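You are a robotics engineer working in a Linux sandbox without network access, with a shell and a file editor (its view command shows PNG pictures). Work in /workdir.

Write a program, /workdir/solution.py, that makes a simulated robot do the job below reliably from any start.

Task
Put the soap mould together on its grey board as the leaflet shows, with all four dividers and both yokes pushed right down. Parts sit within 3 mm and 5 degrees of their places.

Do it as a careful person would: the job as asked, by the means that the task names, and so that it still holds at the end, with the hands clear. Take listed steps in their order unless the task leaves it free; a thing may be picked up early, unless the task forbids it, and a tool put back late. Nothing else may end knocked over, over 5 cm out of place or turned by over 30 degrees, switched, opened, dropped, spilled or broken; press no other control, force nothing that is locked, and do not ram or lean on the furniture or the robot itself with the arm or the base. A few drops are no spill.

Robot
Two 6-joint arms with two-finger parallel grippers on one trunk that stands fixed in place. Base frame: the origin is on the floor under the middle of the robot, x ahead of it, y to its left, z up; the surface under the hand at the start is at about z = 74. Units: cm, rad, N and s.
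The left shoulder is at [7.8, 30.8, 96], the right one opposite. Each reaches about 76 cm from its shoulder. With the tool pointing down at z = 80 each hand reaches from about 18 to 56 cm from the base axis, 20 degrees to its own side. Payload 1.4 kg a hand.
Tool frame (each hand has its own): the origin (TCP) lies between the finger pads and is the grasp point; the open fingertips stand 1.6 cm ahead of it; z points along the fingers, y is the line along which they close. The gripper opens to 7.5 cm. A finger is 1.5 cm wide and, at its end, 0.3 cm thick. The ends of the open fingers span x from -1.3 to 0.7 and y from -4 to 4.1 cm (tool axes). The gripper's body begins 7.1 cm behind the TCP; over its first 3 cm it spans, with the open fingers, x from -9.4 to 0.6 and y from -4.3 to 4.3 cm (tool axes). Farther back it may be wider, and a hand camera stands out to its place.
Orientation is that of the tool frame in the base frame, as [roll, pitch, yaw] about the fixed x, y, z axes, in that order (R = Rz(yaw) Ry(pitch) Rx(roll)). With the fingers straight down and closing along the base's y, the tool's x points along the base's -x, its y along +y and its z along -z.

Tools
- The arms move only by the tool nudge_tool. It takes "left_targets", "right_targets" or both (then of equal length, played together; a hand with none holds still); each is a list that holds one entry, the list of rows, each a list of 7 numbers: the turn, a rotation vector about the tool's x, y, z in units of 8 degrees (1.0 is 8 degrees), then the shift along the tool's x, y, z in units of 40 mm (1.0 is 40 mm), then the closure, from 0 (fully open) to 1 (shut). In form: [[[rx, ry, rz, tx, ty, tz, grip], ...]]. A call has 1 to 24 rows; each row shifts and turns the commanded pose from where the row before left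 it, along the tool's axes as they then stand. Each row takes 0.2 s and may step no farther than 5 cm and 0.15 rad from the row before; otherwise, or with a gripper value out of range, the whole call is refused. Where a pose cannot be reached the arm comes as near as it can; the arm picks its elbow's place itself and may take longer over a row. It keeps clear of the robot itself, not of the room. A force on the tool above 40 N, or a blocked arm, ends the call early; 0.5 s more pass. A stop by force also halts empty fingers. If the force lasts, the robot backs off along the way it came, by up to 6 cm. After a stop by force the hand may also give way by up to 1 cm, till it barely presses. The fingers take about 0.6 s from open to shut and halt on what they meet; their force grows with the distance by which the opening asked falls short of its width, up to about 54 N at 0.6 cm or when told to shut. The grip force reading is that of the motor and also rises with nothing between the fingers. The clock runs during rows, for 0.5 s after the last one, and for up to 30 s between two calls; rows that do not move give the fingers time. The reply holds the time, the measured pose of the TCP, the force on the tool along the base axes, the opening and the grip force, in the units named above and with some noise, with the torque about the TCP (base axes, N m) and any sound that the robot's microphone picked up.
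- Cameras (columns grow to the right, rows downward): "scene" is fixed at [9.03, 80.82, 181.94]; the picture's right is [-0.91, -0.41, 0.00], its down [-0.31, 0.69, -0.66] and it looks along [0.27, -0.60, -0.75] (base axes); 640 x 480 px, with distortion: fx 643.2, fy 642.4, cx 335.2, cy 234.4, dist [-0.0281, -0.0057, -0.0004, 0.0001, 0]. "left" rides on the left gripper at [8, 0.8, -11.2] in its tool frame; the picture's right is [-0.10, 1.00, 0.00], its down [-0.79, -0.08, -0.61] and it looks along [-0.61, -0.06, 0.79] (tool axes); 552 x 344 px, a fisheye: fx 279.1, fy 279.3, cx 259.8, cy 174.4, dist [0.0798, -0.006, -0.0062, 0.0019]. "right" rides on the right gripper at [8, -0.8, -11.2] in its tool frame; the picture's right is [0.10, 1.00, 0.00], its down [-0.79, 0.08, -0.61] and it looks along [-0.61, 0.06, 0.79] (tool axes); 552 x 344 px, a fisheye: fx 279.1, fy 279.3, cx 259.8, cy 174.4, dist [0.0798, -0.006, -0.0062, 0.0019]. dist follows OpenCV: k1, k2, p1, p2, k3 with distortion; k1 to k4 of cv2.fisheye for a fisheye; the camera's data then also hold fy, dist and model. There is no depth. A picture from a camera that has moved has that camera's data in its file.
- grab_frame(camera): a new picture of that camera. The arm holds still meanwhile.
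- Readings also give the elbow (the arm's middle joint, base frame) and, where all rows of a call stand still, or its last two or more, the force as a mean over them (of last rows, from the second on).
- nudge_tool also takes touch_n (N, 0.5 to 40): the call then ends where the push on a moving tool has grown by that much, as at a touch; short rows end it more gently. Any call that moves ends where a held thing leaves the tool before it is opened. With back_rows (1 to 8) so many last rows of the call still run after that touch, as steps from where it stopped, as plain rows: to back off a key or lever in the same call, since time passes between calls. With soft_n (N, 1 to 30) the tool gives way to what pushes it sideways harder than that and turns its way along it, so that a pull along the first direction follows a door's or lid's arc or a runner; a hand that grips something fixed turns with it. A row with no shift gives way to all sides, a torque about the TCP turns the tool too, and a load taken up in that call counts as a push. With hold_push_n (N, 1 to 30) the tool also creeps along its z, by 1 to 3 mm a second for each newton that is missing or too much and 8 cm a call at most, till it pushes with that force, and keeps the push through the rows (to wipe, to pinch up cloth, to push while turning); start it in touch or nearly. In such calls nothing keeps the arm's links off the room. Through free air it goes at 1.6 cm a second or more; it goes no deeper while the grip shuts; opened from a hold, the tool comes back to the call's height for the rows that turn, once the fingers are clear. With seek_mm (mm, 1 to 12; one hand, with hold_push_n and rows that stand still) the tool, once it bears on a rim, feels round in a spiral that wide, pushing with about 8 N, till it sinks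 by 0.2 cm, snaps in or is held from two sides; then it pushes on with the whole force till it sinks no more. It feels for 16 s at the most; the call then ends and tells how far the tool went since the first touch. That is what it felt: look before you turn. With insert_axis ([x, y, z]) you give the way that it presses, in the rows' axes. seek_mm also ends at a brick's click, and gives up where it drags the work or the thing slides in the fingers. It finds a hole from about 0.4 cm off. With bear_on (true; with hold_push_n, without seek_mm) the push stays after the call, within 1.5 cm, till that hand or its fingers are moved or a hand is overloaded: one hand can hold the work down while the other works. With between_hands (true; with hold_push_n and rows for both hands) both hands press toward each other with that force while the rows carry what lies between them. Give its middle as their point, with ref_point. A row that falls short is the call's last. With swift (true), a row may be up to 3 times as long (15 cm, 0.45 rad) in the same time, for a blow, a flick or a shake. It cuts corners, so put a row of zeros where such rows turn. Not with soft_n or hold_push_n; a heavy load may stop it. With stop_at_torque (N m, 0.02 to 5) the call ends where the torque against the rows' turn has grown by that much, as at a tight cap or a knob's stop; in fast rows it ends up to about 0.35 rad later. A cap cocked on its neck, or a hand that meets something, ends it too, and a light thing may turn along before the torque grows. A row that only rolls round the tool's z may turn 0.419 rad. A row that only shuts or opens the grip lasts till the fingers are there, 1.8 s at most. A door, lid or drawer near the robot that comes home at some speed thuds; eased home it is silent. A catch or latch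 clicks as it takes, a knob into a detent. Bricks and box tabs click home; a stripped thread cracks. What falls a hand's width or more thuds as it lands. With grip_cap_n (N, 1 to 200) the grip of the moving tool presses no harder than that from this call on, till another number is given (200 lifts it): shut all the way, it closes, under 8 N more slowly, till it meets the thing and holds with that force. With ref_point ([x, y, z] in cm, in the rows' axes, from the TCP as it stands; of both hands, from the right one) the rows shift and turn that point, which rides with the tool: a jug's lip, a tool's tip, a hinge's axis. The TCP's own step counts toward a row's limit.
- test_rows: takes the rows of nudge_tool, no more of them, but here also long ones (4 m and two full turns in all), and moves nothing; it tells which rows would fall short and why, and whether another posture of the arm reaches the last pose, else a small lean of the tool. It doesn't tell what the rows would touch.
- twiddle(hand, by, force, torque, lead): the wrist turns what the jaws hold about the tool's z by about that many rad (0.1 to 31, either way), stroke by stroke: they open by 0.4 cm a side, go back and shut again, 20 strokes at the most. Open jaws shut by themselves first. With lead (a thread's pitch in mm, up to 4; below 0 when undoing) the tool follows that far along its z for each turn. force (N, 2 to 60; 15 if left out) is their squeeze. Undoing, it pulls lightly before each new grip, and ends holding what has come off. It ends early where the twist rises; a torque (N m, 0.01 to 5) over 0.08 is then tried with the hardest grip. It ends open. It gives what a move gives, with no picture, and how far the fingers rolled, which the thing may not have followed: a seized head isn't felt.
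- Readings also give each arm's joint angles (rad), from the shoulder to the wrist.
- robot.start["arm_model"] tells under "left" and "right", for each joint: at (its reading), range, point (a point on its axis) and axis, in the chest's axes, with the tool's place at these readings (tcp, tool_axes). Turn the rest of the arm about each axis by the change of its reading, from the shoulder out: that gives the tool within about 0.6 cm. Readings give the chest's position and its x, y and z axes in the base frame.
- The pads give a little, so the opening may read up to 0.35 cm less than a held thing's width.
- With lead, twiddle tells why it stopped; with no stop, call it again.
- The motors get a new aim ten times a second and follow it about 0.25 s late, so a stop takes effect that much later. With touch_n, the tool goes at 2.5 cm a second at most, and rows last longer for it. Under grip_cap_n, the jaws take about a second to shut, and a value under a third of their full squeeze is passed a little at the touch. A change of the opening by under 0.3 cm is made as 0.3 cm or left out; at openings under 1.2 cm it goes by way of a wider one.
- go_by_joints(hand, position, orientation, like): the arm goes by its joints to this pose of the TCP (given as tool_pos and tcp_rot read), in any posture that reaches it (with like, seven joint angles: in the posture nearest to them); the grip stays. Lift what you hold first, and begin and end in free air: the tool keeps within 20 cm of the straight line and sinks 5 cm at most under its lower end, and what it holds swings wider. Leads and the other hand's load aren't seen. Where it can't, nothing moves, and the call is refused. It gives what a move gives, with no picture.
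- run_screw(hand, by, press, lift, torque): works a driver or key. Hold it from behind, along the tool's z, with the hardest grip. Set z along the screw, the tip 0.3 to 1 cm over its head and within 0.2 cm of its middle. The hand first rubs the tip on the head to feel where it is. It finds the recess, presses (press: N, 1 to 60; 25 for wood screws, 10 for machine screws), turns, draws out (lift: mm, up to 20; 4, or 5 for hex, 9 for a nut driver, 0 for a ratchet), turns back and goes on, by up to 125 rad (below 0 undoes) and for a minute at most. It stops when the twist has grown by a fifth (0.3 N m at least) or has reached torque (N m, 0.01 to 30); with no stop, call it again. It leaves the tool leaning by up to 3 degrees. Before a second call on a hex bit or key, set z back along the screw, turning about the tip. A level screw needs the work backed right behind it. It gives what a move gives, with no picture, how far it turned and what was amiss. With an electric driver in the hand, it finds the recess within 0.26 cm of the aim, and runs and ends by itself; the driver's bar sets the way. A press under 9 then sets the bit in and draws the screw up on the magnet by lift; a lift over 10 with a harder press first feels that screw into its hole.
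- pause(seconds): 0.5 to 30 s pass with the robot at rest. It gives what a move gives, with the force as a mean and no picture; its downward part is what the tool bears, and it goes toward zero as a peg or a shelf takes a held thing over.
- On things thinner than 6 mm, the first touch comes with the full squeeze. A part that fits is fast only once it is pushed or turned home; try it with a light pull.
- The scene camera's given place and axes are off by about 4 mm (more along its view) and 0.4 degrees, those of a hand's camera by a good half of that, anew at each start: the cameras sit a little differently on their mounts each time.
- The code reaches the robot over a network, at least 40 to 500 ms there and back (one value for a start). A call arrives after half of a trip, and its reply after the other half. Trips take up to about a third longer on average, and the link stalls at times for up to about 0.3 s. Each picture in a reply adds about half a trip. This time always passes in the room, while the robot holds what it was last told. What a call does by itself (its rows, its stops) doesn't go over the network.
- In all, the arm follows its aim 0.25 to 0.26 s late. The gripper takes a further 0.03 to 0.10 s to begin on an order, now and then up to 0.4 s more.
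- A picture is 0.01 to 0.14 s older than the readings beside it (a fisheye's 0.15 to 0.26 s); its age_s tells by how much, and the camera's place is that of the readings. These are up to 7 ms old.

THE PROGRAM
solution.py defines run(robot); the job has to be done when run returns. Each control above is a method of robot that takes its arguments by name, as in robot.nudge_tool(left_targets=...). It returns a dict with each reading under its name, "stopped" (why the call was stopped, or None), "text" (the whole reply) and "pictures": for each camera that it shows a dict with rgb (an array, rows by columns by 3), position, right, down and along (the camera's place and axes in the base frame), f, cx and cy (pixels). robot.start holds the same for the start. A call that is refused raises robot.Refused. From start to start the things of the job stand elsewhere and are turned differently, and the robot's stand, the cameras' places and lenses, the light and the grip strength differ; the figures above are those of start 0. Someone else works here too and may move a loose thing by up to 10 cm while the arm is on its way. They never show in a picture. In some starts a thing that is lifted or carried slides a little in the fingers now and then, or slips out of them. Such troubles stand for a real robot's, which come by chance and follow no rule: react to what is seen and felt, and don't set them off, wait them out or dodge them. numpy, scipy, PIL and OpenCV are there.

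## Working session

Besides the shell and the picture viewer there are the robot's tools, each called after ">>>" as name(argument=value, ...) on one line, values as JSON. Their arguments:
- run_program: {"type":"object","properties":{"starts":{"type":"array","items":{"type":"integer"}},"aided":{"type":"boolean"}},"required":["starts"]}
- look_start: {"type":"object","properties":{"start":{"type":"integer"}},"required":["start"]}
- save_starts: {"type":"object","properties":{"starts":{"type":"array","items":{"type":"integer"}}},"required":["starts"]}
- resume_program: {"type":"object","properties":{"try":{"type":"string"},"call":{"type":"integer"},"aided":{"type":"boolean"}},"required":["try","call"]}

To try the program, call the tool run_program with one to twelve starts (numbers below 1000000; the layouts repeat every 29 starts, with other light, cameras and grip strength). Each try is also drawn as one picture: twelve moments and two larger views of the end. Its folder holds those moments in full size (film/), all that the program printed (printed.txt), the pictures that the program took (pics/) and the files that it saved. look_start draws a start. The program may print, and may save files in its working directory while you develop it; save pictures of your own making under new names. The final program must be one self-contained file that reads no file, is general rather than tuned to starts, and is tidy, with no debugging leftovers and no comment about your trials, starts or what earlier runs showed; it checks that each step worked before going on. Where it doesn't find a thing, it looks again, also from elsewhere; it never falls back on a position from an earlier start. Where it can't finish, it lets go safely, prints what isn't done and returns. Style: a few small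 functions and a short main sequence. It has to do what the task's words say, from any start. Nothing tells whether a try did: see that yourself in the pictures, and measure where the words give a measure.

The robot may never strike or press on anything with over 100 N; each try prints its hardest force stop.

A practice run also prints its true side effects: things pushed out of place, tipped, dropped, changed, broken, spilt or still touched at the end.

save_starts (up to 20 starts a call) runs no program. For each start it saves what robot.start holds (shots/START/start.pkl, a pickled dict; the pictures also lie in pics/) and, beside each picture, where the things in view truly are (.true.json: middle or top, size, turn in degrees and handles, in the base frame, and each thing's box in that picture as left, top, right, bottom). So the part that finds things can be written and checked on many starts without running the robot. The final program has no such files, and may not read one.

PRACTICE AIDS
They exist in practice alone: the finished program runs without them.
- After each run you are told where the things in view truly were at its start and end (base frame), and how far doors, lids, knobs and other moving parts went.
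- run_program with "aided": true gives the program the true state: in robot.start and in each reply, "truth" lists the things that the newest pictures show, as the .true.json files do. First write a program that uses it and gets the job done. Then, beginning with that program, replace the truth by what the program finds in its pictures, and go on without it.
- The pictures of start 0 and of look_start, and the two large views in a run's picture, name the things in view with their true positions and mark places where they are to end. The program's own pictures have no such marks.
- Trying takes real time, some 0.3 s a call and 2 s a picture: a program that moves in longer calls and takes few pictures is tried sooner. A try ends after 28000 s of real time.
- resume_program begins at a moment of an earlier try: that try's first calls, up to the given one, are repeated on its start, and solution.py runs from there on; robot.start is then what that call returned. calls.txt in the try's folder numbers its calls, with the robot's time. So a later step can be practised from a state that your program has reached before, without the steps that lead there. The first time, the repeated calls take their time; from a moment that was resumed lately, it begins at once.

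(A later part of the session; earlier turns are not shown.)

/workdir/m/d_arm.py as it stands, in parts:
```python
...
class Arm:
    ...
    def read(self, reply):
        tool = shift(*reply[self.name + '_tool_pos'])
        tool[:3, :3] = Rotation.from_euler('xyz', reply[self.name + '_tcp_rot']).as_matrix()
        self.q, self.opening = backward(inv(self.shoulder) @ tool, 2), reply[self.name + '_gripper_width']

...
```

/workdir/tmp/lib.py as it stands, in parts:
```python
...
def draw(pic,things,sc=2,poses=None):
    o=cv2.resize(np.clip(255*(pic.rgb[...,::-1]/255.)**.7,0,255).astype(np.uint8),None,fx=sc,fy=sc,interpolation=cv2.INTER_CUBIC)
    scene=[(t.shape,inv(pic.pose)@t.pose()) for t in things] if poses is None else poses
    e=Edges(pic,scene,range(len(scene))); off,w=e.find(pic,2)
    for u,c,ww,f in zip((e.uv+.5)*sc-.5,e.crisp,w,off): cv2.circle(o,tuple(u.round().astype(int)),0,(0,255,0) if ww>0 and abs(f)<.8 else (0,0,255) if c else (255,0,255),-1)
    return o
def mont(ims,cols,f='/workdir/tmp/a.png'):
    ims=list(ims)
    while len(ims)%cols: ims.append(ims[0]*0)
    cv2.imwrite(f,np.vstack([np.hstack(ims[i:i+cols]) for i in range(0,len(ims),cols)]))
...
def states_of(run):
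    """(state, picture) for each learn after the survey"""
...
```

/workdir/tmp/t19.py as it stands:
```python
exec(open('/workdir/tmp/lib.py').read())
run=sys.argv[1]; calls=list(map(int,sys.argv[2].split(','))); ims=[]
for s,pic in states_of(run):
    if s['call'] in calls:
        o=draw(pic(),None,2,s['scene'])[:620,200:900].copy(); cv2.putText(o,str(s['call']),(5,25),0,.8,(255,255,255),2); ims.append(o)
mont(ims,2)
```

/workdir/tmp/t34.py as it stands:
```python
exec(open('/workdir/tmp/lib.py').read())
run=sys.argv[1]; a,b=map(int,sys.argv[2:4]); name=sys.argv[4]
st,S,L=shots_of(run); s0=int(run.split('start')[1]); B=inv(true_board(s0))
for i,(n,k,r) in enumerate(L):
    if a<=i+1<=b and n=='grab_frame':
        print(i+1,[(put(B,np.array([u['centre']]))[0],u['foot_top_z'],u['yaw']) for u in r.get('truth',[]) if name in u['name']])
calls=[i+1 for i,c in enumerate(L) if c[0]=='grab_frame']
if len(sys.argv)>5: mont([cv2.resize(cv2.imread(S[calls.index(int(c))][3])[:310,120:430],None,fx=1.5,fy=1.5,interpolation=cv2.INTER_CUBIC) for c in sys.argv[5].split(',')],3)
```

>>> run_program(starts=[58,59,61,62,64,67,69,71,77,82,84,85], aided=true)

```text
start 58: the program ran to its end; ended at 989 s after 568 calls; force stops 0; side effects: none; picture: runs/021_start58/film.png
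truly, at the start (base frame, cm): mould side middle [46.1, 12.3, 76.8], turned 2.0 degrees; mould end middle [45.9, -23.4, 76.7], turned 84.0 degrees; yoke middle [44.7, 33.8, 75.5], turned -57.0 degrees; mould side middle [63.6, 22.4, 76.8], turned 8.0 degrees; mould end middle [43.5, -34.4, 76.7], turned -176.0 degrees; yoke middle [36.7, -6.4, 75.5], turned 19.0 degrees; long divider middle [57.0, -28.3, 76.9], turned 0.0 degrees; cross divider middle [57.0, -32.1, 76.9], turned -90.0 degrees; cross divider middle [57.0, -35.9, 76.9], turned -90.0 degrees; cross divider middle [57.0, -39.7, 76.9], turned -90.0 degrees; red coupling middle [35.7, 43.9, 74.9], turned 180.0 degrees; yellow coupling middle [40.7, 43.9, 74.9], turned 180.0 degrees; green coupling middle [45.7, 43.9, 74.9], turned 180.0 degrees; blue coupling middle [50.3, 43.9, 74.9], turned -180.0 degrees; scent can middle [63.7, 38.0, 83.0], turned -90.0 degrees; colour can middle [63.7, 51.0, 83.0], turned -90.0 degrees
truly, at the end (base frame, cm): mould side middle [43.6, -7.0, 78.2], turned 90.0 degrees; mould end middle [50.4, 2.8, 78.1], turned 90.0 degrees; yoke middle [50.5, 5.2, 80.2], turned -90.0 degrees; mould side middle [57.3, -7.0, 78.2], turned -90.0 degrees; mould end middle [50.5, -16.7, 78.1], turned -90.0 degrees; yoke middle [50.5, -19.1, 80.2], turned -90.0 degrees; long divider middle [50.4, -7.0, 78.5], turned 90.0 degrees; cross divider middle [50.5, -11.4, 78.5], turned -90.0 degrees; cross divider middle [50.4, -7.0, 78.5], turned -90.0 degrees; cross divider middle [50.4, -2.4, 78.5], turned -90.0 degrees; red coupling middle [35.7, 43.9, 74.9], turned 180.0 degrees; yellow coupling middle [40.7, 43.9, 74.9], turned 180.0 degrees; green coupling middle [45.7, 43.9, 74.9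], turned 180.0 degrees; blue coupling middle [50.3, 43.9, 74.9], turned -180.0 degrees; scent can middle [63.7, 38.0, 83.0], turned -90.0 degrees
The mould is together.
calls 568 pictures 128 cpu 63 MB 258

start 59: the program ran to its end; ended at 848 s after 506 calls; force stops 0; side effects: none; picture: runs/021_start59/film.png
truly, at the start (base frame, cm): mould side middle [46.1, 13.1, 76.8], turned 6.0 degrees; mould end middle [41.0, -40.5, 76.7], turned 84.0 degrees; yoke middle [43.2, 18.3, 75.5], turned -89.0 degrees; mould side middle [62.1, 25.0, 76.8], turned 6.0 degrees; mould end middle [35.3, -26.7, 76.7], turned 152.0 degrees; yoke middle [35.5, 0.3, 75.5], turned -16.0 degrees; long divider middle [57.0, -28.3, 76.9], turned 0.0 degrees; cross divider middle [57.0, -32.1, 76.9], turned -90.0 degrees; cross divider middle [57.0, -35.9, 76.9], turned -90.0 degrees; cross divider middle [57.0, -39.7, 76.9], turned -90.0 degrees; red coupling middle [35.7, 43.9, 74.9], turned 180.0 degrees; yellow coupling middle [40.7, 43.9, 74.9], turned 180.0 degrees; green coupling middle [45.7, 43.9, 74.9], turned 180.0 degrees; blue coupling middle [50.3, 43.9, 74.9], turned -180.0 degrees; scent can middle [63.7, 38.0, 83.0], turned -90.0 degrees; colour can middle [63.7, 51.0, 83.0], turned -90.0 degrees
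truly, at the end (base frame, cm): mould side middle [43.6, -6.9, 78.2], turned 90.0 degrees; mould end middle [50.4, 2.8, 78.1], turned 90.0 degrees; yoke middle [50.5, 5.2, 80.2], turned -90.0 degrees; mould side middle [57.3, -6.9, 78.2], turned -90.0 degrees; mould end middle [50.5, -16.7, 78.1], turned -90.0 degrees; yoke middle [50.5, -19.1, 80.2], turned -90.0 degrees; long divider middle [50.5, -6.9, 78.5], turned 90.0 degrees; cross divider middle [50.5, -11.3, 78.5], turned -90.0 degrees; cross divider middle [50.5, -6.9, 78.5], turned -89.0 degrees; cross divider middle [50.5, -2.3, 78.5], turned -90.0 degrees; red coupling middle [35.7, 43.9, 74.9], turned 180.0 degrees; yellow coupling middle [40.7, 43.9, 74.9], turned 180.0 degrees; green coupling middle [45.7, 43.9, 74.9], turned 180.0 degrees; blue coupling middle [50.3, 43.9, 74.9], turned -180.0 degrees; scent can middle [63.7, 38.0, 83.0], turned -90.0 degrees
The mould is together.
calls 506 pictures 117 cpu 60 MB 257

start 61: the program ran to its end; ended at 1214 s after 822 calls; force stops 0; side effects: sm end1 is still touched; picture: runs/021_start61/film.png
truly, at the start (base frame, cm): mould side middle [37.7, 14.3, 76.8], turned -2.0 degrees; mould end middle [24.0, -38.6, 76.7], turned -159.0 degrees; yoke middle [44.7, 32.0, 75.5], turned 176.0 degrees; mould side middle [40.5, 18.5, 76.8], turned 180.0 degrees; mould end middle [34.2, -34.9, 76.7], turned -11.0 degrees; yoke middle [27.2, -14.7, 75.5], turned 7.0 degrees; long divider middle [47.0, -28.3, 76.9], turned 0.0 degrees; cross divider middle [47.0, -32.1, 76.9], turned -90.0 degrees; cross divider middle [47.0, -35.9, 76.9], turned -90.0 degrees; cross divider middle [47.0, -39.7, 76.9], turned -90.0 degrees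; yellow coupling middle [30.7, 43.9, 74.9], turned 180.0 degrees; red coupling middle [25.7, 43.9, 74.9], turned 180.0 degrees; green coupling middle [35.7, 43.9, 74.9], turned 180.0 degrees; blue coupling middle [40.3, 43.9, 74.9], turned -180.0 degrees; scent can middle [53.7, 38.0, 83.0], turned -90.0 degrees; colour can middle [53.7, 51.0, 83.0], turned -90.0 degrees
truly, at the end (base frame, cm): mould side middle [47.3, -6.9, 78.2], turned -90.0 degrees; mould end middle [40.4, -16.7, 78.1], turned -90.0 degrees; yoke middle [44.7, 32.0, 75.5], turned 176.0 degrees; mould side middle [33.6, -7.0, 78.2], turned 90.0 degrees; mould end middle [35.9, -30.7, 76.7], turned -6.0 degrees; yoke middle [27.2, -14.7, 75.5], turned 7.0 degrees; long divider middle [47.0, -28.3, 76.9], turned 0.0 degrees; cross divider middle [47.0, -32.1, 76.9], turned -90.0 degrees; cross divider middle [47.0, -35.9, 76.9], turned -90.0 degrees; cross divider middle [47.0, -39.7, 76.9], turned -90.0 degrees; red coupling middle [25.7, 43.9, 74.9], turned 180.0 degrees; yellow coupling middle [30.7, 43.9, 74.9], turned 180.0 degrees; green coupling middle [35.7, 43.9, 74.9], turned 180.0 degrees; blue coupling middle [40.3, 43.9, 74.9], turned -180.0 degrees; leaflet middle [62.6, -5.0, 88.7], turned -90.0 degrees; scent can middle [53.7, 38.0, 83.0], turned -90.0 degrees
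Trying again: the side does not go in.
           ~~~~~~~~~~~~^^
Refused: row 1 steps farther than a row can; nothing moved

calls 821 pictures 171 cpu 79 MB 293

start 62: the program ran to its end; ended at 1208 s after 725 calls; force stops 0; side effects: none; picture: runs/021_start62/film.png
truly, at the start (base frame, cm): mould side middle [46.2, 12.8, 76.8], turned -2.0 degrees; mould end middle [60.3, -46.2, 76.7], turned -98.0 degrees; yoke middle [42.1, 30.1, 75.5], turned -47.0 degrees; mould side middle [48.2, 18.1, 76.8], turned 176.0 degrees; mould end middle [37.4, -38.0, 76.7], turned 8.0 degrees; yoke middle [35.4, -0.8, 75.5], turned 9.0 degrees; long divider middle [57.0, -28.3, 76.9], turned 0.0 degrees; cross divider middle [57.0, -32.1, 76.9], turned -90.0 degrees; cross divider middle [57.0, -35.9, 76.9], turned -90.0 degrees; cross divider middle [57.0, -39.7, 76.9], turned -90.0 degrees; red coupling middle [35.7, 43.9, 74.9], turned 180.0 degrees; leaflet middle [72.7, -3.5, 88.7], turned -90.0 degrees; yellow coupling middle [40.7, 43.9, 74.9], turned 180.0 degrees
truly, at the end (base frame, cm): mould side middle [57.3, -7.0, 78.2], turned -90.0 degrees; mould end middle [50.5, -16.7, 78.1], turned -90.0 degrees; yoke middle [50.4, 5.2, 80.2], turned -90.0 degrees; mould side middle [43.6, -7.0, 78.2], turned 90.0 degrees; mould end middle [50.5, 2.8, 78.1], turned 90.0 degrees; yoke middle [50.5, -19.2, 80.2], turned -90.0 degrees; long divider middle [50.4, -6.9, 78.5], turned 90.0 degrees; cross divider middle [50.5, -11.4, 78.5], turned -90.0 degrees; cross divider middle [50.5, -6.9, 78.5], turned -90.0 degrees; cross divider middle [50.5, -2.5, 78.5], turned -90.0 degrees; red coupling middle [35.7, 43.9, 74.9], turned 180.0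 degrees; yellow coupling middle [40.7, 43.9, 74.9], turned 180.0 degrees; green coupling middle [45.7, 43.9, 74.9], turned 180.0 degrees; blue coupling middle [50.3, 43.9, 74.9], turned -180.0 degrees; scent can middle [63.7, 38.0, 83.0], turned -90.0 degrees
Trying again: the side is not where it was.
The mould is together.
calls 725 pictures 158 cpu 76 MB 261

start 64: the program ran to its end; ended at 653 s after 415 calls; force stops 0; side effects: none; picture: runs/021_start64/film.png
truly, at the start (base frame, cm): mould side middle [52.3, -17.3, 76.8], turned -44.0 degrees; mould end middle [11.5, -61.2, 76.7], turned -142.0 degrees; yoke middle [67.2, -11.0, 75.5], turned -36.0 degrees; mould side middle [55.9, -15.6, 76.8], turned 135.0 degrees; mould end middle [9.3, -48.3, 76.7], turned 60.0 degrees; yoke middle [32.9, -15.7, 75.5], turned 148.0 degrees; long divider middle [27.4, -53.3, 76.9], turned -45.0 degrees; cross divider middle [24.7, -55.9, 76.9], turned -135.0 degrees; cross divider middle [22.0, -58.6, 76.9], turned -135.0 degrees; cross divider middle [19.3, -61.3, 76.9], turned -135.0 degrees; leaflet middle [54.9, -48.3, 88.7], turned -136.0 degrees
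truly, at the end (base frame, cm): mould side middle [33.0, -28.7, 78.2], turned 45.0 degrees; mould end middle [31.0, -40.5, 78.1], turned -135.0 degrees; yoke middle [46.5, -24.9, 80.2], turned -135.0 degrees; mould side middle [42.7, -38.4, 78.2], turned -135.0 degrees; mould end middle [44.7, -26.6, 78.1], turned 45.0 degrees; yoke middle [29.2, -42.2, 80.2], turned 45.0 degrees; long divider middle [37.9, -33.6, 78.5], turned 45.0 degrees; cross divider middle [34.8, -36.7, 78.5], turned -135.0 degrees; cross divider middle [37.9, -33.5, 78.5], turned -135.0 degrees; cross divider middle [41.1, -30.3, 78.5], turned -135.0 degrees; leaflet middle [54.9, -48.3, 88.7], turned -136.0 degrees
The mould is together.
calls 415 pictures 99 cpu 51 MB 281

start 67: the program ran to its end; ended at 828 s after 551 calls; force stops 0; side effects: none; picture: runs/021_start67/film.png
truly, at the start (base frame, cm): mould side middle [43.6, 18.1, 76.8], turned -4.0 degrees; mould end middle [34.1, -27.5, 76.7], turned 151.0 degrees; yoke middle [37.9, 32.5, 75.5], turned 89.0 degrees; mould side middle [44.4, 22.6, 76.8], turned 180.0 degrees; mould end middle [56.2, -40.5, 76.7], turned 87.0 degrees; yoke middle [30.7, -1.1, 75.5], turned 14.0 degrees; long divider middle [52.0, -23.3, 76.9], turned 0.0 degrees; cross divider middle [52.0, -27.1, 76.9], turned -90.0 degrees; cross divider middle [52.0, -30.9, 76.9], turned -90.0 degrees; cross divider middle [52.0, -34.7, 76.9], turned -90.0 degrees; leaflet middle [67.7, 0.4, 88.7], turned -89.0 degrees; red coupling middle [30.7, 48.9, 74.9], turned 180.0 degrees; yellow coupling middle [35.7, 48.9, 74.9], turned 180.0 degrees; scent can middle [58.7, 43.0, 83.0], turned -90.0 degrees; green coupling middle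 [40.7, 48.9, 74.9], turned 180.0 degrees
truly, at the end (base frame, cm): mould side middle [52.4, -2.0, 78.2], turned -90.0 degrees; mould end middle [45.6, -11.8, 78.1], turned -90.0 degrees; yoke middle [45.5, 10.2, 80.2], turned 90.0 degrees; mould side middle [38.6, -2.1, 78.2], turned 90.0 degrees; mould end middle [45.5, 7.7, 78.1], turned 90.0 degrees; yoke middle [45.5, -14.2, 80.2], turned -90.0 degrees; long divider middle [45.5, -2.1, 78.5], turned 90.0 degrees; cross divider middle [45.5, -6.6, 78.5], turned -89.0 degrees; cross divider middle [45.5, -2.1, 78.5], turned -89.0 degrees; cross divider middle [45.5, 2.4, 78.5], turned -89.0 degrees; red coupling middle [30.7, 48.9, 74.9], turned 180.0 degrees; yellow coupling middle [35.7, 48.9, 74.9], turned 180.0 degrees; green coupling middle [40.7, 48.9, 74.9], turned 180.0 degrees; blue coupling middle [45.3, 48.9, 74.9], turned -180.0 degrees; scent can middle [58.7, 43.0, 83.0], turned -90.0 degrees; colour can middle [58.7, 56.0, 83.0], turned -90.0 degrees
Trying again: the yoke is not where it was.
The mould is together.
calls 551 pictures 127 cpu 69 MB 247

start 69: the program ran to its end; ended at 935 s after 601 calls; force stops 0; side effects: none; picture: runs/021_start69/film.png
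truly, at the start (base frame, cm): mould side middle [34.4, 16.1, 76.8], turned 169.0 degrees; mould end middle [26.2, -33.8, 76.7], turned -3.0 degrees; yoke middle [31.4, 35.6, 75.5], turned -102.0 degrees; mould side middle [31.0, 25.3, 76.8], turned 179.0 degrees; mould end middle [32.5, -34.5, 76.7], turned -13.0 degrees; yoke middle [21.0, -5.4, 75.5], turned -25.0 degrees; long divider middle [42.0, -23.3, 76.9], turned 0.0 degrees; cross divider middle [42.0, -27.1, 76.9], turned -90.0 degrees; cross divider middle [42.0, -30.9, 76.9], turned -90.0 degrees; cross divider middle [42.0, -34.7, 76.9], turned -90.0 degrees; leaflet middle [57.6, 0.0, 88.7], turned -90.0 degrees; scent can middle [48.7, 43.0, 83.0], turned -90.0 degrees
truly, at the end (base frame, cm): mould side middle [42.3, -1.9, 78.2], turned -90.0 degrees; mould end middle [35.4, -11.8, 78.1], turned -90.0 degrees; yoke middle [35.5, 10.3, 80.2], turned -90.0 degrees; mould side middle [28.6, -1.9, 78.2], turned 90.0 degrees; mould end middle [35.4, 7.8, 78.1], turned 90.0 degrees; yoke middle [35.4, -14.2, 80.2], turned 90.0 degrees; long divider middle [35.4, -1.9, 78.5], turned 90.0 degrees; cross divider middle [35.4, -6.4, 78.5], turned -90.0 degrees; cross divider middle [35.4, -1.9, 78.5], turned -90.0 degrees; cross divider middle [35.4, 2.7, 78.5], turned -90.0 degrees; yellow coupling middle [25.7, 48.9, 74.9], turned 180.0 degrees; red coupling middle [20.7, 48.9, 74.9], turned 180.0 degrees; green coupling middle [30.7, 48.9, 74.9], turned 180.0 degrees; blue coupling middle [35.3, 48.9, 74.9], turned -180.0 degrees; scent can middle [48.7, 43.0, 83.0], turned -90.0 degrees; colour can middle [48.7, 56.0, 83.0], turned -90.0 degrees
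Trying again: the long divider is not where it was.
The mould is together.
calls 601 pictures 138 cpu 66 MB 256

start 71: the program ran to its end; ended at 836 s after 546 calls; force stops 0; side effects: none; picture: runs/021_start71/film.png
truly, at the start (base frame, cm): mould side middle [50.3, 14.7, 76.8], turned -1.0 degrees; mould end middle [34.7, -27.9, 76.7], turned 160.0 degrees; yoke middle [41.5, 30.9, 75.5], turned -127.0 degrees; mould side middle [50.5, 18.5, 76.8], turned 180.0 degrees; mould end middle [45.8, -39.1, 76.7], turned 4.0 degrees; yoke middle [34.6, -8.2, 75.5], turned -158.0 degrees; long divider middle [57.0, -28.3, 76.9], turned 0.0 degrees; cross divider middle [57.0, -32.1, 76.9], turned -90.0 degrees; cross divider middle [57.0, -35.9, 76.9], turned -90.0 degrees; cross divider middle [57.0, -39.7, 76.9], turned -90.0 degrees; leaflet middle [72.6, -5.0, 88.7], turned -90.0 degrees
truly, at the end (base frame, cm): mould side middle [57.3, -7.0, 78.2], turned -90.0 degrees; mould end middle [50.5, -16.8, 78.1], turned -90.0 degrees; yoke middle [50.5, 5.2, 80.2], turned -91.0 degrees; mould side middle [43.7, -7.0, 78.2], turned 90.0 degrees; mould end middle [50.5, 2.8, 78.1], turned 90.0 degrees; yoke middle [50.5, -19.2, 80.2], turned 90.0 degrees; long divider middle [50.5, -7.0, 78.5], turned 90.0 degrees; cross divider middle [50.5, -11.5, 78.5], turned -91.0 degrees; cross divider middle [50.5, -7.1, 78.5], turned -90.0 degrees; cross divider middle [50.5, -2.5, 78.5], turned -90.0 degrees; red coupling middle [35.7, 43.9, 74.9], turned 180.0 degrees; yellow coupling middle [40.7, 43.9, 74.9], turned 180.0 degrees; green coupling middle [45.7, 43.9, 74.9], turned 180.0 degrees; blue coupling middle [50.3, 43.9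, 74.9], turned -180.0 degrees; scent can middle [63.7, 38.0, 83.0], turned -90.0 degrees
Trying again: the cross divider is not where it was.
The mould is together.
calls 546 pictures 124 cpu 64 MB 259

start 77: the program ran to its end; ended at 918 s after 635 calls; force stops 0; side effects: none; picture: runs/021_start77/film.png
truly, at the start (base frame, cm): mould side middle [44.6, 14.1, 76.8], turned -180.0 degrees; mould end middle [43.4, -43.1, 76.7], turned -86.0 degrees; yoke middle [48.2, 29.1, 75.5], turned -44.0 degrees; mould side middle [50.5, 18.5, 76.8], turned 180.0 degrees; mould end middle [42.2, -33.9, 76.7], turned -22.0 degrees; yoke middle [37.1, -8.2, 75.5], turned -15.0 degrees; long divider middle [57.0, -28.3, 76.9], turned 0.0 degrees; cross divider middle [57.0, -32.1, 76.9], turned -90.0 degrees; cross divider middle [57.0, -35.9, 76.9], turned -90.0 degrees; cross divider middle [57.0, -39.7, 76.9], turned -90.0 degrees; red coupling middle [35.7, 43.9, 74.9], turned 180.0 degrees; yellow coupling middle [40.7, 43.9, 74.9], turned 180.0 degrees; green coupling middle [45.7, 43.9, 74.9], turned 180.0 degrees; blue coupling middle [50.3, 43.9, 74.9], turned -180.0 degrees; scent can middle [63.7, 38.0, 83.0], turned -90.0 degrees; colour can middle [63.7, 51.0, 83.0], turned -90.0 degrees
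truly, at the end (base frame, cm): mould side middle [57.3, -6.9, 78.2], turned -90.0 degrees; mould end middle [50.6, -16.8, 78.1], turned -90.0 degrees; yoke middle [50.4, 5.3, 80.2], turned -90.0 degrees; mould side middle [43.6, -7.0, 78.2], turned 90.0 degrees; mould end middle [50.4, 2.8, 78.1], turned 90.0 degrees; yoke middle [50.5, -19.1, 80.2], turned -90.0 degrees; long divider middle [50.5, -6.9, 78.5], turned 91.0 degrees; cross divider middle [50.6, -11.3, 78.5], turned -89.0 degrees; cross divider middle [50.5, -6.8, 78.5], turned -89.0 degrees; cross divider middle [50.5, -2.3, 78.5], turned -89.0 degrees; red coupling middle [35.7, 43.9, 74.9], turned 180.0 degrees; yellow coupling middle [40.7, 43.9, 74.9], turned 180.0 degrees; green coupling middle [45.7, 43.9, 74.9], turned 180.0 degrees; blue coupling middle [50.3, 43.9, 74.9], turned -180.0 degrees; scent can middle [63.7, 38.0, 83.0], turned -90.0 degrees
The mould is together.
calls 635 pictures 143 cpu 64 MB 260

start 82: the program ran to its end; ended at 872 s after 577 calls; force stops 0; side effects: none; picture: runs/021_start82/film.png
truly, at the start (base frame, cm): mould side middle [53.9, 22.9, 76.8], turned -1.0 degrees; mould end middle [42.9, -39.1, 76.7], turned -36.0 degrees; yoke middle [63.0, 27.5, 75.5], turned -97.0 degrees; mould side middle [47.8, 14.5, 76.8], turned -180.0 degrees; mould end middle [32.2, -25.4, 76.7], turned -177.0 degrees; yoke middle [34.6, -1.4, 75.5], turned -158.0 degrees; long divider middle [57.0, -28.3, 76.9], turned 0.0 degrees; cross divider middle [57.0, -32.1, 76.9], turned -90.0 degrees; cross divider middle [57.0, -35.9, 76.9], turned -90.0 degrees; cross divider middle [57.0, -39.7, 76.9], turned -90.0 degrees; red coupling middle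 [35.7, 43.9, 74.9], turned 180.0 degrees; yellow coupling middle [40.7, 43.9, 74.9], turned 180.0 degrees; green coupling middle [45.7, 43.9, 74.9], turned 180.0 degrees; blue coupling middle [50.3, 43.9, 74.9], turned -180.0 degrees; scent can middle [63.7, 38.0, 83.0], turned -90.0 degrees; colour can middle [63.7, 51.0, 83.0], turned -90.0 degrees
truly, at the end (base frame, cm): mould side middle [57.3, -7.0, 78.2], turned -90.0 degrees; mould end middle [50.5, -16.8, 78.1], turned -90.0 degrees; yoke middle [50.5, 5.1, 80.2], turned -90.0 degrees; mould side middle [43.6, -7.0, 78.2], turned 90.0 degrees; mould end middle [50.6, 2.8, 78.1], turned 90.0 degrees; yoke middle [50.5, -19.2, 80.2], turned 90.0 degrees; long divider middle [50.6, -7.1, 78.5], turned 90.0 degrees; cross divider middle [50.5, -11.6, 78.5], turned -90.0 degrees; cross divider middle [50.5, -7.1, 78.5], turned -90.0 degrees; cross divider middle [50.5, -2.6, 78.5], turned -90.0 degrees; red coupling middle [35.7, 43.9, 74.9], turned 180.0 degrees; yellow coupling middle [40.7, 43.9, 74.9], turned 180.0 degrees; green coupling middle [45.7, 43.9, 74.9], turned 180.0 degrees; blue coupling middle [50.3, 43.9, 74.9], turned -180.0 degrees; scent can middle [63.7, 38.0, 83.0], turned -90.0 degrees
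Trying again: the cross divider is not where it was.
Trying again: the right arm was stopped.
The mould is together.
calls 577 pictures 132 cpu 76 MB 276

start 84: the program ran to its end; ended at 811 s after 495 calls; force stops 0; side effects: none; picture: runs/021_start84/film.png
truly, at the start (base frame, cm): mould side middle [31.0, 11.9, 76.8], turned 6.0 degrees; mould end middle [38.7, -44.3, 76.7], turned 92.0 degrees; yoke middle [33.0, 24.7, 75.5], turned -96.0 degrees; mould side middle [31.5, 17.5, 76.8], turned 1.0 degrees; mould end middle [21.6, -28.5, 76.7], turned -8.0 degrees; yoke middle [20.9, -5.0, 75.5], turned -19.0 degrees; long divider middle [42.0, -28.3, 76.9], turned 0.0 degrees; cross divider middle [42.0, -32.1, 76.9], turned -90.0 degrees; cross divider middle [42.0, -35.9, 76.9], turned -90.0 degrees; cross divider middle [42.0, -39.7, 76.9], turned -90.0 degrees; leaflet middle [55.2, -0.2, 88.7], turned -88.0 degrees; scent can middle [48.7, 38.0, 83.0], turned -90.0 degrees
truly, at the end (base frame, cm): mould side middle [28.6, -6.9, 78.2], turned 90.0 degrees; mould end middle [35.4, 2.8, 78.1], turned 90.0 degrees; yoke middle [35.5, 5.2, 80.2], turned -90.0 degrees; mould side middle [42.3, -6.9, 78.2], turned -90.0 degrees; mould end middle [35.5, -16.7, 78.1], turned -90.0 degrees; yoke middle [35.4, -19.1, 80.2], turned -90.0 degrees; long divider middle [35.4, -6.9, 78.5], turned 90.0 degrees; cross divider middle [35.5, -11.4, 78.5], turned -90.0 degrees; cross divider middle [35.5, -6.8, 78.5], turned -90.0 degrees; cross divider middle [35.5, -2.3, 78.5], turned -90.0 degrees; yellow coupling middle [25.7, 43.9, 74.9], turned 180.0 degrees; red coupling middle [20.7, 43.9, 74.9], turned 180.0 degrees;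 green coupling middle [30.7, 43.9, 74.9], turned 180.0 degrees; blue coupling middle [35.3, 43.9, 74.9], turned -180.0 degrees; scent can middle [48.7, 38.0, 83.0], turned -90.0 degrees; colour can middle [48.7, 51.0, 83.0], turned -90.0 degrees
Trying again: the yoke is not where it was.
The mould is together.
calls 495 pictures 115 cpu 65 MB 285

start 85: the program ran to its end; ended at 1358 s after 766 calls; force stops 0; side effects: none; picture: runs/021_start85/film.png
truly, at the start (base frame, cm): mould side middle [49.0, 11.9, 76.8], turned -4.0 degrees; mould end middle [33.5, -26.3, 76.7], turned 14.0 degrees; yoke middle [40.6, 32.5, 75.5], turned -68.0 degrees; mould side middle [45.7, 19.7, 76.8], turned 170.0 degrees; mould end middle [43.8, -36.3, 76.7], turned -167.0 degrees; yoke middle [33.6, -0.8, 75.5], turned -5.0 degrees; long divider middle [57.0, -28.3, 76.9], turned 0.0 degrees; cross divider middle [57.0, -32.1, 76.9], turned -90.0 degrees; cross divider middle [57.0, -35.9, 76.9], turned -90.0 degrees; cross divider middle [57.0, -39.7, 76.9], turned -90.0 degrees; red coupling middle [35.7, 43.9, 74.9], turned -180.0 degrees; yellow coupling middle [40.7, 43.9, 74.9], turned -180.0 degrees; green coupling middle [45.7, 43.9, 74.9], turned -180.0 degrees; leaflet middle [72.6, -5.0, 88.7], turned -90.0 degrees; blue coupling middle [50.3, 43.9, 74.9], turned -180.0 degrees; scent can middle [63.7, 38.0, 83.0], turned -90.0 degrees
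truly, at the end (base frame, cm): mould side middle [57.3, -7.0, 78.2], turned -90.0 degrees; mould end middle [50.5, 2.8, 78.1], turned 90.0 degrees; yoke middle [50.6, 5.2, 80.2], turned -90.0 degrees; mould side middle [43.7, -7.0, 78.2], turned 90.0 degrees; mould end middle [50.5, -16.8, 78.1], turned -90.0 degrees; yoke middle [50.6, -19.2, 80.2], turned -90.0 degrees; long divider middle [50.6, -6.9, 78.5], turned 90.0 degrees; cross divider middle [50.5, -11.4, 78.5], turned -90.0 degrees; cross divider middle [50.5, -7.0, 78.5], turned -90.0 degrees; cross divider middle [50.5, -2.4, 78.5], turned -90.0 degrees; red coupling middle [35.7, 43.9, 74.9], turned -180.0 degrees; yellow coupling middle [40.7, 43.9, 74.9], turned -180.0 degrees; green coupling middle [45.7, 43.9, 74.9], turned -180.0 degrees; blue coupling middle [50.3, 43.9, 74.9], turned -180.0 degrees; scent can middle [63.7, 38.0, 83.0], turned -90.0 degrees
Trying again: the long divider is not where it was.
Trying again: the left arm was stopped.
Trying again: the long divider is not where it was.
Trying again: the cross divider is not where it was.
The mould is together.
calls 766 pictures 167 cpu 98 MB 258
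```

```bash
cd /workdir; python3 tmp/t39.py 021; for s in 61 62 67 69 71 82 84 85; do echo == $s; grep -E "MOVE|GONE|TROUBLE|STOPPED|SLID|guess 3|DROPPED" runs/021_start$s/notes.txt | cut -c1-130 | awk '/MOVE/{m=$0; next} {if(m)print m; m=""; print}'; done; tail -22 runs/021_start61/notes.txt | cut -c1-150
```

```text
side calls [ 45.  191.8 249. ] dips [ 0 12  4  1  0  1  1  2  0  0  1  1  1] DOWN [-0.5  0.9  2.4  3.2] LEFT along,across,up,roll 90/100: [0.8 1.3 0.7 1. ] [1.8 2.  1.6 1.7]
end calls [32.  40.6 53. ] dips [ 0 22  1] DOWN [-1.9 -0.1  0.5  1.4] LEFT along,across,up,roll 90/100: [1.3 1.6 0.8 1.7] [2.3 2.4 1.8 2.5]
long divider calls [32. 35. 37.] dips [ 0 11] DOWN [-1.8 -0.6  0.1  0.4] LEFT along,across,up,roll 90/100: [1.4 1.7 0.9 0.8] [1.8 2.  1.8 1.6]
cross divider calls [41.  61.8 76. ] dips [ 0  0 26  5  1  1] DOWN [-1.   0.2  1.9  8.4] LEFT along,across,up,roll 90/100: [0.8 2.  0.8 1.3] [1.4 2.5 1.4 3.9]
yoke calls [43.5 51.8 63. ] dips [ 0  0 20  2] DOWN [-1.9 -0.6  0.4  0.9] LEFT along,across,up,roll 90/100: [0.7 0.9 0.9 0.9] [1.  1.3 1.1 1.2]
== 61
[40] MOVE side L9.0/20 c4
[162]   SLID [ 0.05 -0.    0.14 -0.03 -0.02 -0.02] 1 57.0 0.77
[285]   SLID [ 0.02  0.    0.18 -0.02  5.09 -0.04] 6 63.0 0.84
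[292] TROUBLE the side does not go in
[484] MOVE end R4.8/0 c2
[508]   SLID [ 0.01  0.    0.22  0.01  3.92 -0.06] 6 75.0 0.69
[532] MOVE end R4.8/10 c1
[550]   SLID [0. 0. 0. 0. 0. 0.] 6 82.0 0.24
[560]   SLID [ 0.08  0.    0.15  0.03 -2.25  0.05] 6 87.0 0.24
[566]   SLID [0.1  0.   0.05 0.03 0.24 0.06] 6 80.0 0.25
[572]   SLID [ 0.06 -0.    0.01  0.01  0.24  0.04] 6 73.0 0.33
[575]   SLID [ 0.05 -0.    0.09  0.01 -0.02  0.04] 6 82.0 0.35
[583]   SLID [ 0.05 -0.    0.06  0.01  0.56  0.05] 6 89.0 0.43
[590]   SLID [-0.02 -0.   -0.03  0.01 -0.11  0.03] 6 90.0 0.43
[599]   SLID [ 0.01 -0.    0.12  0.01  3.61  0.06] 6 90.0 0.49
[613]   SLID [ 0.27  0.    0.24 -0.02  4.85  0.03] 6 92.0 0.54
[629]   SLID [-0.11  0.    0.23 -0.01  0.35  0.01] 6 80.0 0.52
== 62
[40] MOVE side L7.5/45 c10
[51]   SLID [-0.02  0.   -0.02  0.01 -0.19  0.  ] 6 82.0 0.4
[58]   SLID [-0.03  0.    0.    0.04  3.61 -0.03] 6 28.0 1.0
[161]   SLID [-0.08 -0.   -0.04 -0.01  2.29 -0.  ] 1 29.0 0.97
[376] MOVE end R4.8/25 c3
[390]   SLID [ 0.11 -0.    0.3   0.01  2.84 -0.07] 1 44.0 0.95
[655] MOVE yoke R6.0/10 shallow c4
[662]   GONE side 119.0 0.09243697478991597
[662]   GONE long divider 69.0 0.043478260869565216
[662]   GONE cross divider 59.0 0.0
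[663] TROUBLE the side is not where it was
[673]   guess 3 side 0.92 [-0.02 -6.77  1.42]
[673]   guess 3 long divider 0.82 [-0.    0.05  2.21]
[673]   guess 3 cross divider 0.81 [-0.02  0.06  2.2 ]
== 67
[77] MOVE side L9.0/5 c1
[91]   SLID [-0.24  0.    0.07  0.04  8.48  0.05] 6 105.0 0.54
[427] MOVE yoke L6.0/5 shallow c4
[431]   GONE yoke 106.0 0.0
[432] TROUBLE the yoke is not where it was
[441]   guess 3 yoke 0.11 [-12.19   0.05   4.79]
[441]   guess 3 yoke 0.0 [12.2  0.   4.7]
[441]   guess 3 yoke 0.97 [-41.1   -7.38  -0.  ]
[486] MOVE yoke R6.0/5 shallow c4
[502]   SLID [ 0.03 -0.   -0.01  0.03 -0.51 -0.02] 1 44.0 1.0
== 69
[40] MOVE side R9.0/5 t10 c3
[52]   SLID [-0.1  -0.   -0.05  0.07 -0.62  0.03] 1 70.0 0.81
[59]   SLID [-0.13 -0.01  0.    0.03  1.5   0.04] 6 58.0 0.78
[228] MOVE end R4.8/-15 c3
[252]   SLID [ 0.03 -0.    0.06 -0.   -0.36  0.01] 6 27.0 0.48
[309] MOVE long divider R5.6/5 c1
[323]   SLID [-0.09  0.    0.23 -0.04  2.98 -0.09] 1 73.0 0.79
[528] MOVE yoke L6.0/20 t10 shallow c10
[534]   GONE long divider 91.0 0.02197802197802198
[535] TROUBLE the long divider is not where it was
[546]   guess 3 long divider 0.98 [-0.05 -0.07  2.23]
== 71
[304] MOVE cross divider R2.4/15 c1
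[369]   GONE cross divider 103.0 0.038834951456310676
[370] TROUBLE the cross divider is not where it was
[380]   guess 3 cross divider 0.79 [ 0.12 -0.01  2.24]
[484] MOVE yoke R6.0/10 shallow c4
[500]   SLID [ 0.02 -0.   -0.05  0.03 -0.91  0.  ] 1 84.0 0.89
== 82
[40] MOVE side L6.0/35 in7 c13
[51]   SLID [ 0.12  0.   -0.01 -0.02  3.48 -0.01] 6 107.0 0.88
[58]   SLID [-0.01  0.    0.01  0.03  2.85 -0.01] 6 78.0 0.97
[67]   SLID [-0.02 -0.    0.03 -0.    2.8  -0.01] 6 73.0 1.0
[154] MOVE end R4.8/0 t-10 c3
[173]   SLID [ 0.03  0.   -0.06 -0.03 -0.53 -0.02] 1 47.0 0.83
[189] MOVE end R4.8/25 c3
[204]   SLID [-0.01  0.    0.1   0.05  2.73  0.01] 1 33.0 0.94
[219]   SLID [ 0.11  0.    0.21  0.01  2.32 -0.01] 1 39.0 0.82
[428] MOVE yoke L6.0/20 t20 shallow tight c11
[473]   GONE cross divider 113.0 0.168141592920354
[473]   GONE cross divider 129.0 0.18604651162790697
[474] TROUBLE the cross divider is not where it was
[485]   guess 3 cross divider 0.6 [-4.46  0.01  2.25]
[485]   guess 3 cross divider 0.66 [4.51 0.   2.25]
[485] MOVE yoke R6.0/10 shallow c4
[495] STOPPED stopped in row 10 (right hand): the held thing left the tool; the commanded pose is now the measured one t: 742.4 le
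[497] DROPPED [ -5.59 -15.97   4.33] 0.0
[499] TROUBLE the right arm was stopped
[509]   guess 3 yoke 0.05 [12.21 -0.01  4.71]
[509]   guess 3 yoke 0.96 [ -5.15 -15.92  -0.  ]
== 84
[383] MOVE yoke L6.0/5 shallow c4
[387]   GONE yoke 153.0 0.0
[388] TROUBLE the yoke is not where it was
[397]   guess 3 yoke 0.11 [-12.23  -0.03   4.78]
[397]   guess 3 yoke 0.1 [12.2 -0.   4.7]
[397]   guess 3 yoke 0.86 [-28.69   2.61  -0.  ]
== 85
[43] MOVE side L7.5/45 c10
[46]   GONE long divider 53.0 0.18867924528301888
[47] TROUBLE the long divider is not where it was
[57]   guess 3 long divider 0.02 [0.   0.   2.18]
[57]   guess 3 long divider 0.76 [21.37  6.52  0.61]
[57] MOVE side L6.0/40 c11
[64] STOPPED stopped in row 11 (left hand): the held thing left the tool; the commanded pose is now the measured one t: 136.1 left
[66] DROPPED [-19.13  -1.63   5.68] 0.0
[68] TROUBLE the left arm was stopped
[77]   guess 3 side 0.1 [0.03 6.83 1.39]
[77]   guess 3 side 0.05 [-0.03 -6.9   1.33]
[77]   guess 3 side 0.95 [-19.27  -2.43  -0.  ]
[77] MOVE side L7.5/45 c10
[80]   GONE long divider 52.0 0.19230769230769232
[81] TROUBLE the long divider is not where it was
[91]   guess 3 long divider 0.03 [ 0.   -0.01  2.19]
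[91]   guess 3 long divider 0.75 [21.38  6.51  0.61]
[152] MOVE side L9.0/10 c1
[203]   SLID [ 0.2   0.    0.56 -0.01  0.13 -0.  ] 6 32.0 0.88
[489] MOVE cross divider R2.4/15 c1
[500]   SLID [-0.12  0.   -0.19  0.09  0.01  0.13] 1 40.0 0.8
[601] MOVE cross divider R2.4/15 c1
[647]   GONE cross divider 128.0 0.0546875
[648] TROUBLE the cross divider is not where it was
[658]   guess 3 cross divider 0.79 [-4.59  0.02  2.25]
    arm.rise(1.5)
    ~~~~~~~~^^^^^
  File "solution.py", line 496, in rise
    self.glide(tools[max(0, np.cumprod(slack(self.joints(tools)) > .01).sum() - 1)])
    ~~~~~~~~~~^^^^^^^^^^^^^^^^^^^^^^^^^^^^^^^^^^^^^^^^^^^^^^^^^^^^^^^^^^^^^^^^^^^^^^
  File "solution.py", line 491, in glide
    self.follow(path, pace, **options)
    ~~~~~~~~~~~^^^^^^^^^^^^^^^^^^^^^^^
  File "solution.py", line 478, in follow
    self.play(np.array(aims[1:]), **options)
    ~~~~~~~~~^^^^^^^^^^^^^^^^^^^^^^^^^^^^^^^
  File "solution.py", line 454, in play
    reply = self.robot.nudge_tool(**{self.name + '_targets': [rows.tolist()]}, **options)
  File "solution.py", line 1402, in call
    r = getattr(s.robot, name)(**k)
           ~~~~~~~~~~~~^^
Refused: row 1 steps farther than a row can; nothing moved
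```

```bash
cd /workdir; awk -F'[][]' '$2>=528 && $2<=575' runs/021_start61/notes.txt | grep -v LEFT | cut -c1-130; python3 tmp/t19.py 021_start61 538,539,540,541,542,543,544,545,546,547,550,560
```

```text
[528]   sink -0.7 [-0.86 -0.76 -1.03 -0.14  0.01]
[528]   DOWN [-1.13 -0.49 -1.74 -0.14  0.01]
[532] MOVE end R4.8/10 c1
[535]   seen 193.0 0.81 [-0.05 -0.    0.01  0.01 -0.01 -0.  ]
[538]   seen 125.0 0.89 [-0.01 -0.03 -0.    0.03 -0.01  0.11]
[539]   down [ 0.02  0.05 -0.02  0.09  0.08  0.1 ]
[543]   load 84.0 0.76 open 1.33 [ 0.04  0.03 -0.05 -0.15 -0.25  0.07] 0.0
[547]   load 81.0 0.23 open 1.3 [ 0.02  0.04 -0.02 -0.18 -0.28  0.11] 0.16
[550]   load 81.0 0.26 open 1.3 [ 0.02  0.04 -0.02 -0.18 -0.28  0.11] 0.14
[550]   SLID [0. 0. 0. 0. 0. 0.] 6 82.0 0.24
[552]     miss [ 2.54  0.44  0.99 64.5  65.02]
[553]     miss [ 1.21  1.74  1.62 64.99 64.99]
[554]     miss [ 0.29  1.18  1.29 64.69 64.96]
[555]     miss [ 0.88  0.73  0.33 64.47 64.33]
[557]   load 76.0 0.17 open 1.3 [ 0.1   0.03  0.21 -0.14 -0.97  0.14] 0.24
[560]   load 83.0 0.16 open 1.3 [ 0.11  0.03  0.2  -0.1  -1.19  0.18] 0.17
[560]   SLID [ 0.08  0.    0.15  0.03 -2.25  0.05] 6 87.0 0.24
[560]     SEEN [ 1.48 -0.92 -1.4  70.19 63.67]
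[561]     miss [-0.48 -0.37  0.28 61.65 61.37]
[563]   load 70.0 0.3 open 1.3 [ 0.2   0.03  0.32 -0.04 -4.32  0.29] 0.15
[566]   load 79.0 0.25 open 1.3 [ 0.2   0.03  0.33 -0.01 -4.5   0.36] 0.12
[566]   SLID [0.1  0.   0.05 0.03 0.24 0.06] 6 80.0 0.25
[566]     SEEN [-0.52 -0.34 -0.24 74.37 72.14]
[567]     miss [ 0.16 -0.46  0.22 62.29 61.79]
[569]   load 79.0 0.33 open 1.3 [ 0.32  0.03  0.42  0.05 -3.96  0.46] 0.09
[572]   load 82.0 0.33 open 1.3 [ 0.32  0.03  0.42  0.05 -3.95  0.5 ] 0.16
[572]   SLID [ 0.06 -0.    0.01  0.01  0.24  0.04] 6 73.0 0.33
[572]     SEEN [ 0.24  0.29  0.48 68.49 69.46]
[573]   sink 4.85 [ 0.63 -0.8  -1.23 60.48 59.99]
[575]   load 79.0 0.33 open 1.3 [ 0.37  0.03  0.46  0.07 -3.23  0.57] 0.1
[575]   SLID [ 0.05 -0.    0.09  0.01 -0.02  0.04] 6 82.0 0.35
[575]   DIP 5.5 [ 0.64  0.37 -0.57 59.64 60.07] 0 0
```

View /workdir/tmp/a.png

```text
read_image /workdir/tmp/a.png failed: ret.returncode=1, ret.stderr=b'convert: the picture is 1400x6200 pixels; each side may be at most 4096\n'
```

```bash
cd /workdir; cat > tmp/t19.py <<'E'
exec(open('/workdir/tmp/lib.py').read())
run=sys.argv[1]; calls=list(map(int,sys.argv[2].split(','))); ims={}; full=len(sys.argv)>3
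for s,pic in states_of(run):
    if s['call'] in calls: ims[s['call']]=s,pic
out=[]
for c,(s,pic) in ims.items():
    o=draw(pic(),None,2,s['scene']); o=cv2.resize(o,None,fx=.7,fy=.7,interpolation=cv2.INTER_AREA) if full else o[:600,250:800].copy(); cv2.putText(o,str(c),(5,25),0,.8,(255,255,255),2); out.append(o)
mont(out,2 if full else 3)
E
python3 tmp/t19.py 021_start61 543,547,560; python3 tmp/t34.py 021_start61 540 575 end | cut -c1-170
```

```text
543 [(array([ 9.9, -0.1,  4.1]), [75.4, 80.9], -90.0), (array([28.1, -6. ,  8.4]), [79.6, 85.1], -11.0)]
547 [(array([ 9.8, -0.1,  4.1]), [75.4, 80.9], -90.0), (array([-8.4,  1.9, 11.9]), [80.8, 91.0], 87.0)]
550 [(array([ 9.8, -0.1,  4.1]), [75.4, 80.9], -90.0), (array([-8.5,  1.7, 13.2]), [82.1, 92.3], 88.0)]
557 [(array([ 9.8, -0.1,  4.1]), [75.4, 80.9], -90.0), (array([-9.9, -0.9,  7. ]), [75.3, 86.7], 89.0)]
560 [(array([ 9.8, -0.1,  4.1]), [75.4, 80.9], -90.0), (array([-9.9, -0.8,  7.6]), [75.9, 87.3], 89.0)]
563 [(array([ 9.8, -0.1,  4.1]), [75.4, 80.9], -90.0), (array([-9.8, -0.6,  7.2]), [75.3, 87.1], 90.0)]
566 [(array([ 9.8, -0.1,  4.1]), [75.4, 80.9], -90.0), (array([-9.8, -0.6,  8.3]), [76.4, 88.2], 90.0)]
569 [(array([ 9.8, -0.1,  4.1]), [75.4, 80.9], -90.0), (array([-9.8, -0.6,  7.2]), [75.3, 87.2], 90.0)]
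572 [(array([ 9.8, -0.1,  4.1]), [75.4, 80.9], -90.0), (array([-9.8, -0.6,  8. ]), [76.0, 87.9], 90.0)]
575 [(array([ 9.8, -0.1,  4.1]), [75.4, 80.9], -90.0), (array([-9.8, -0.5,  7.2]), [75.3, 87.1], 90.0)]
```

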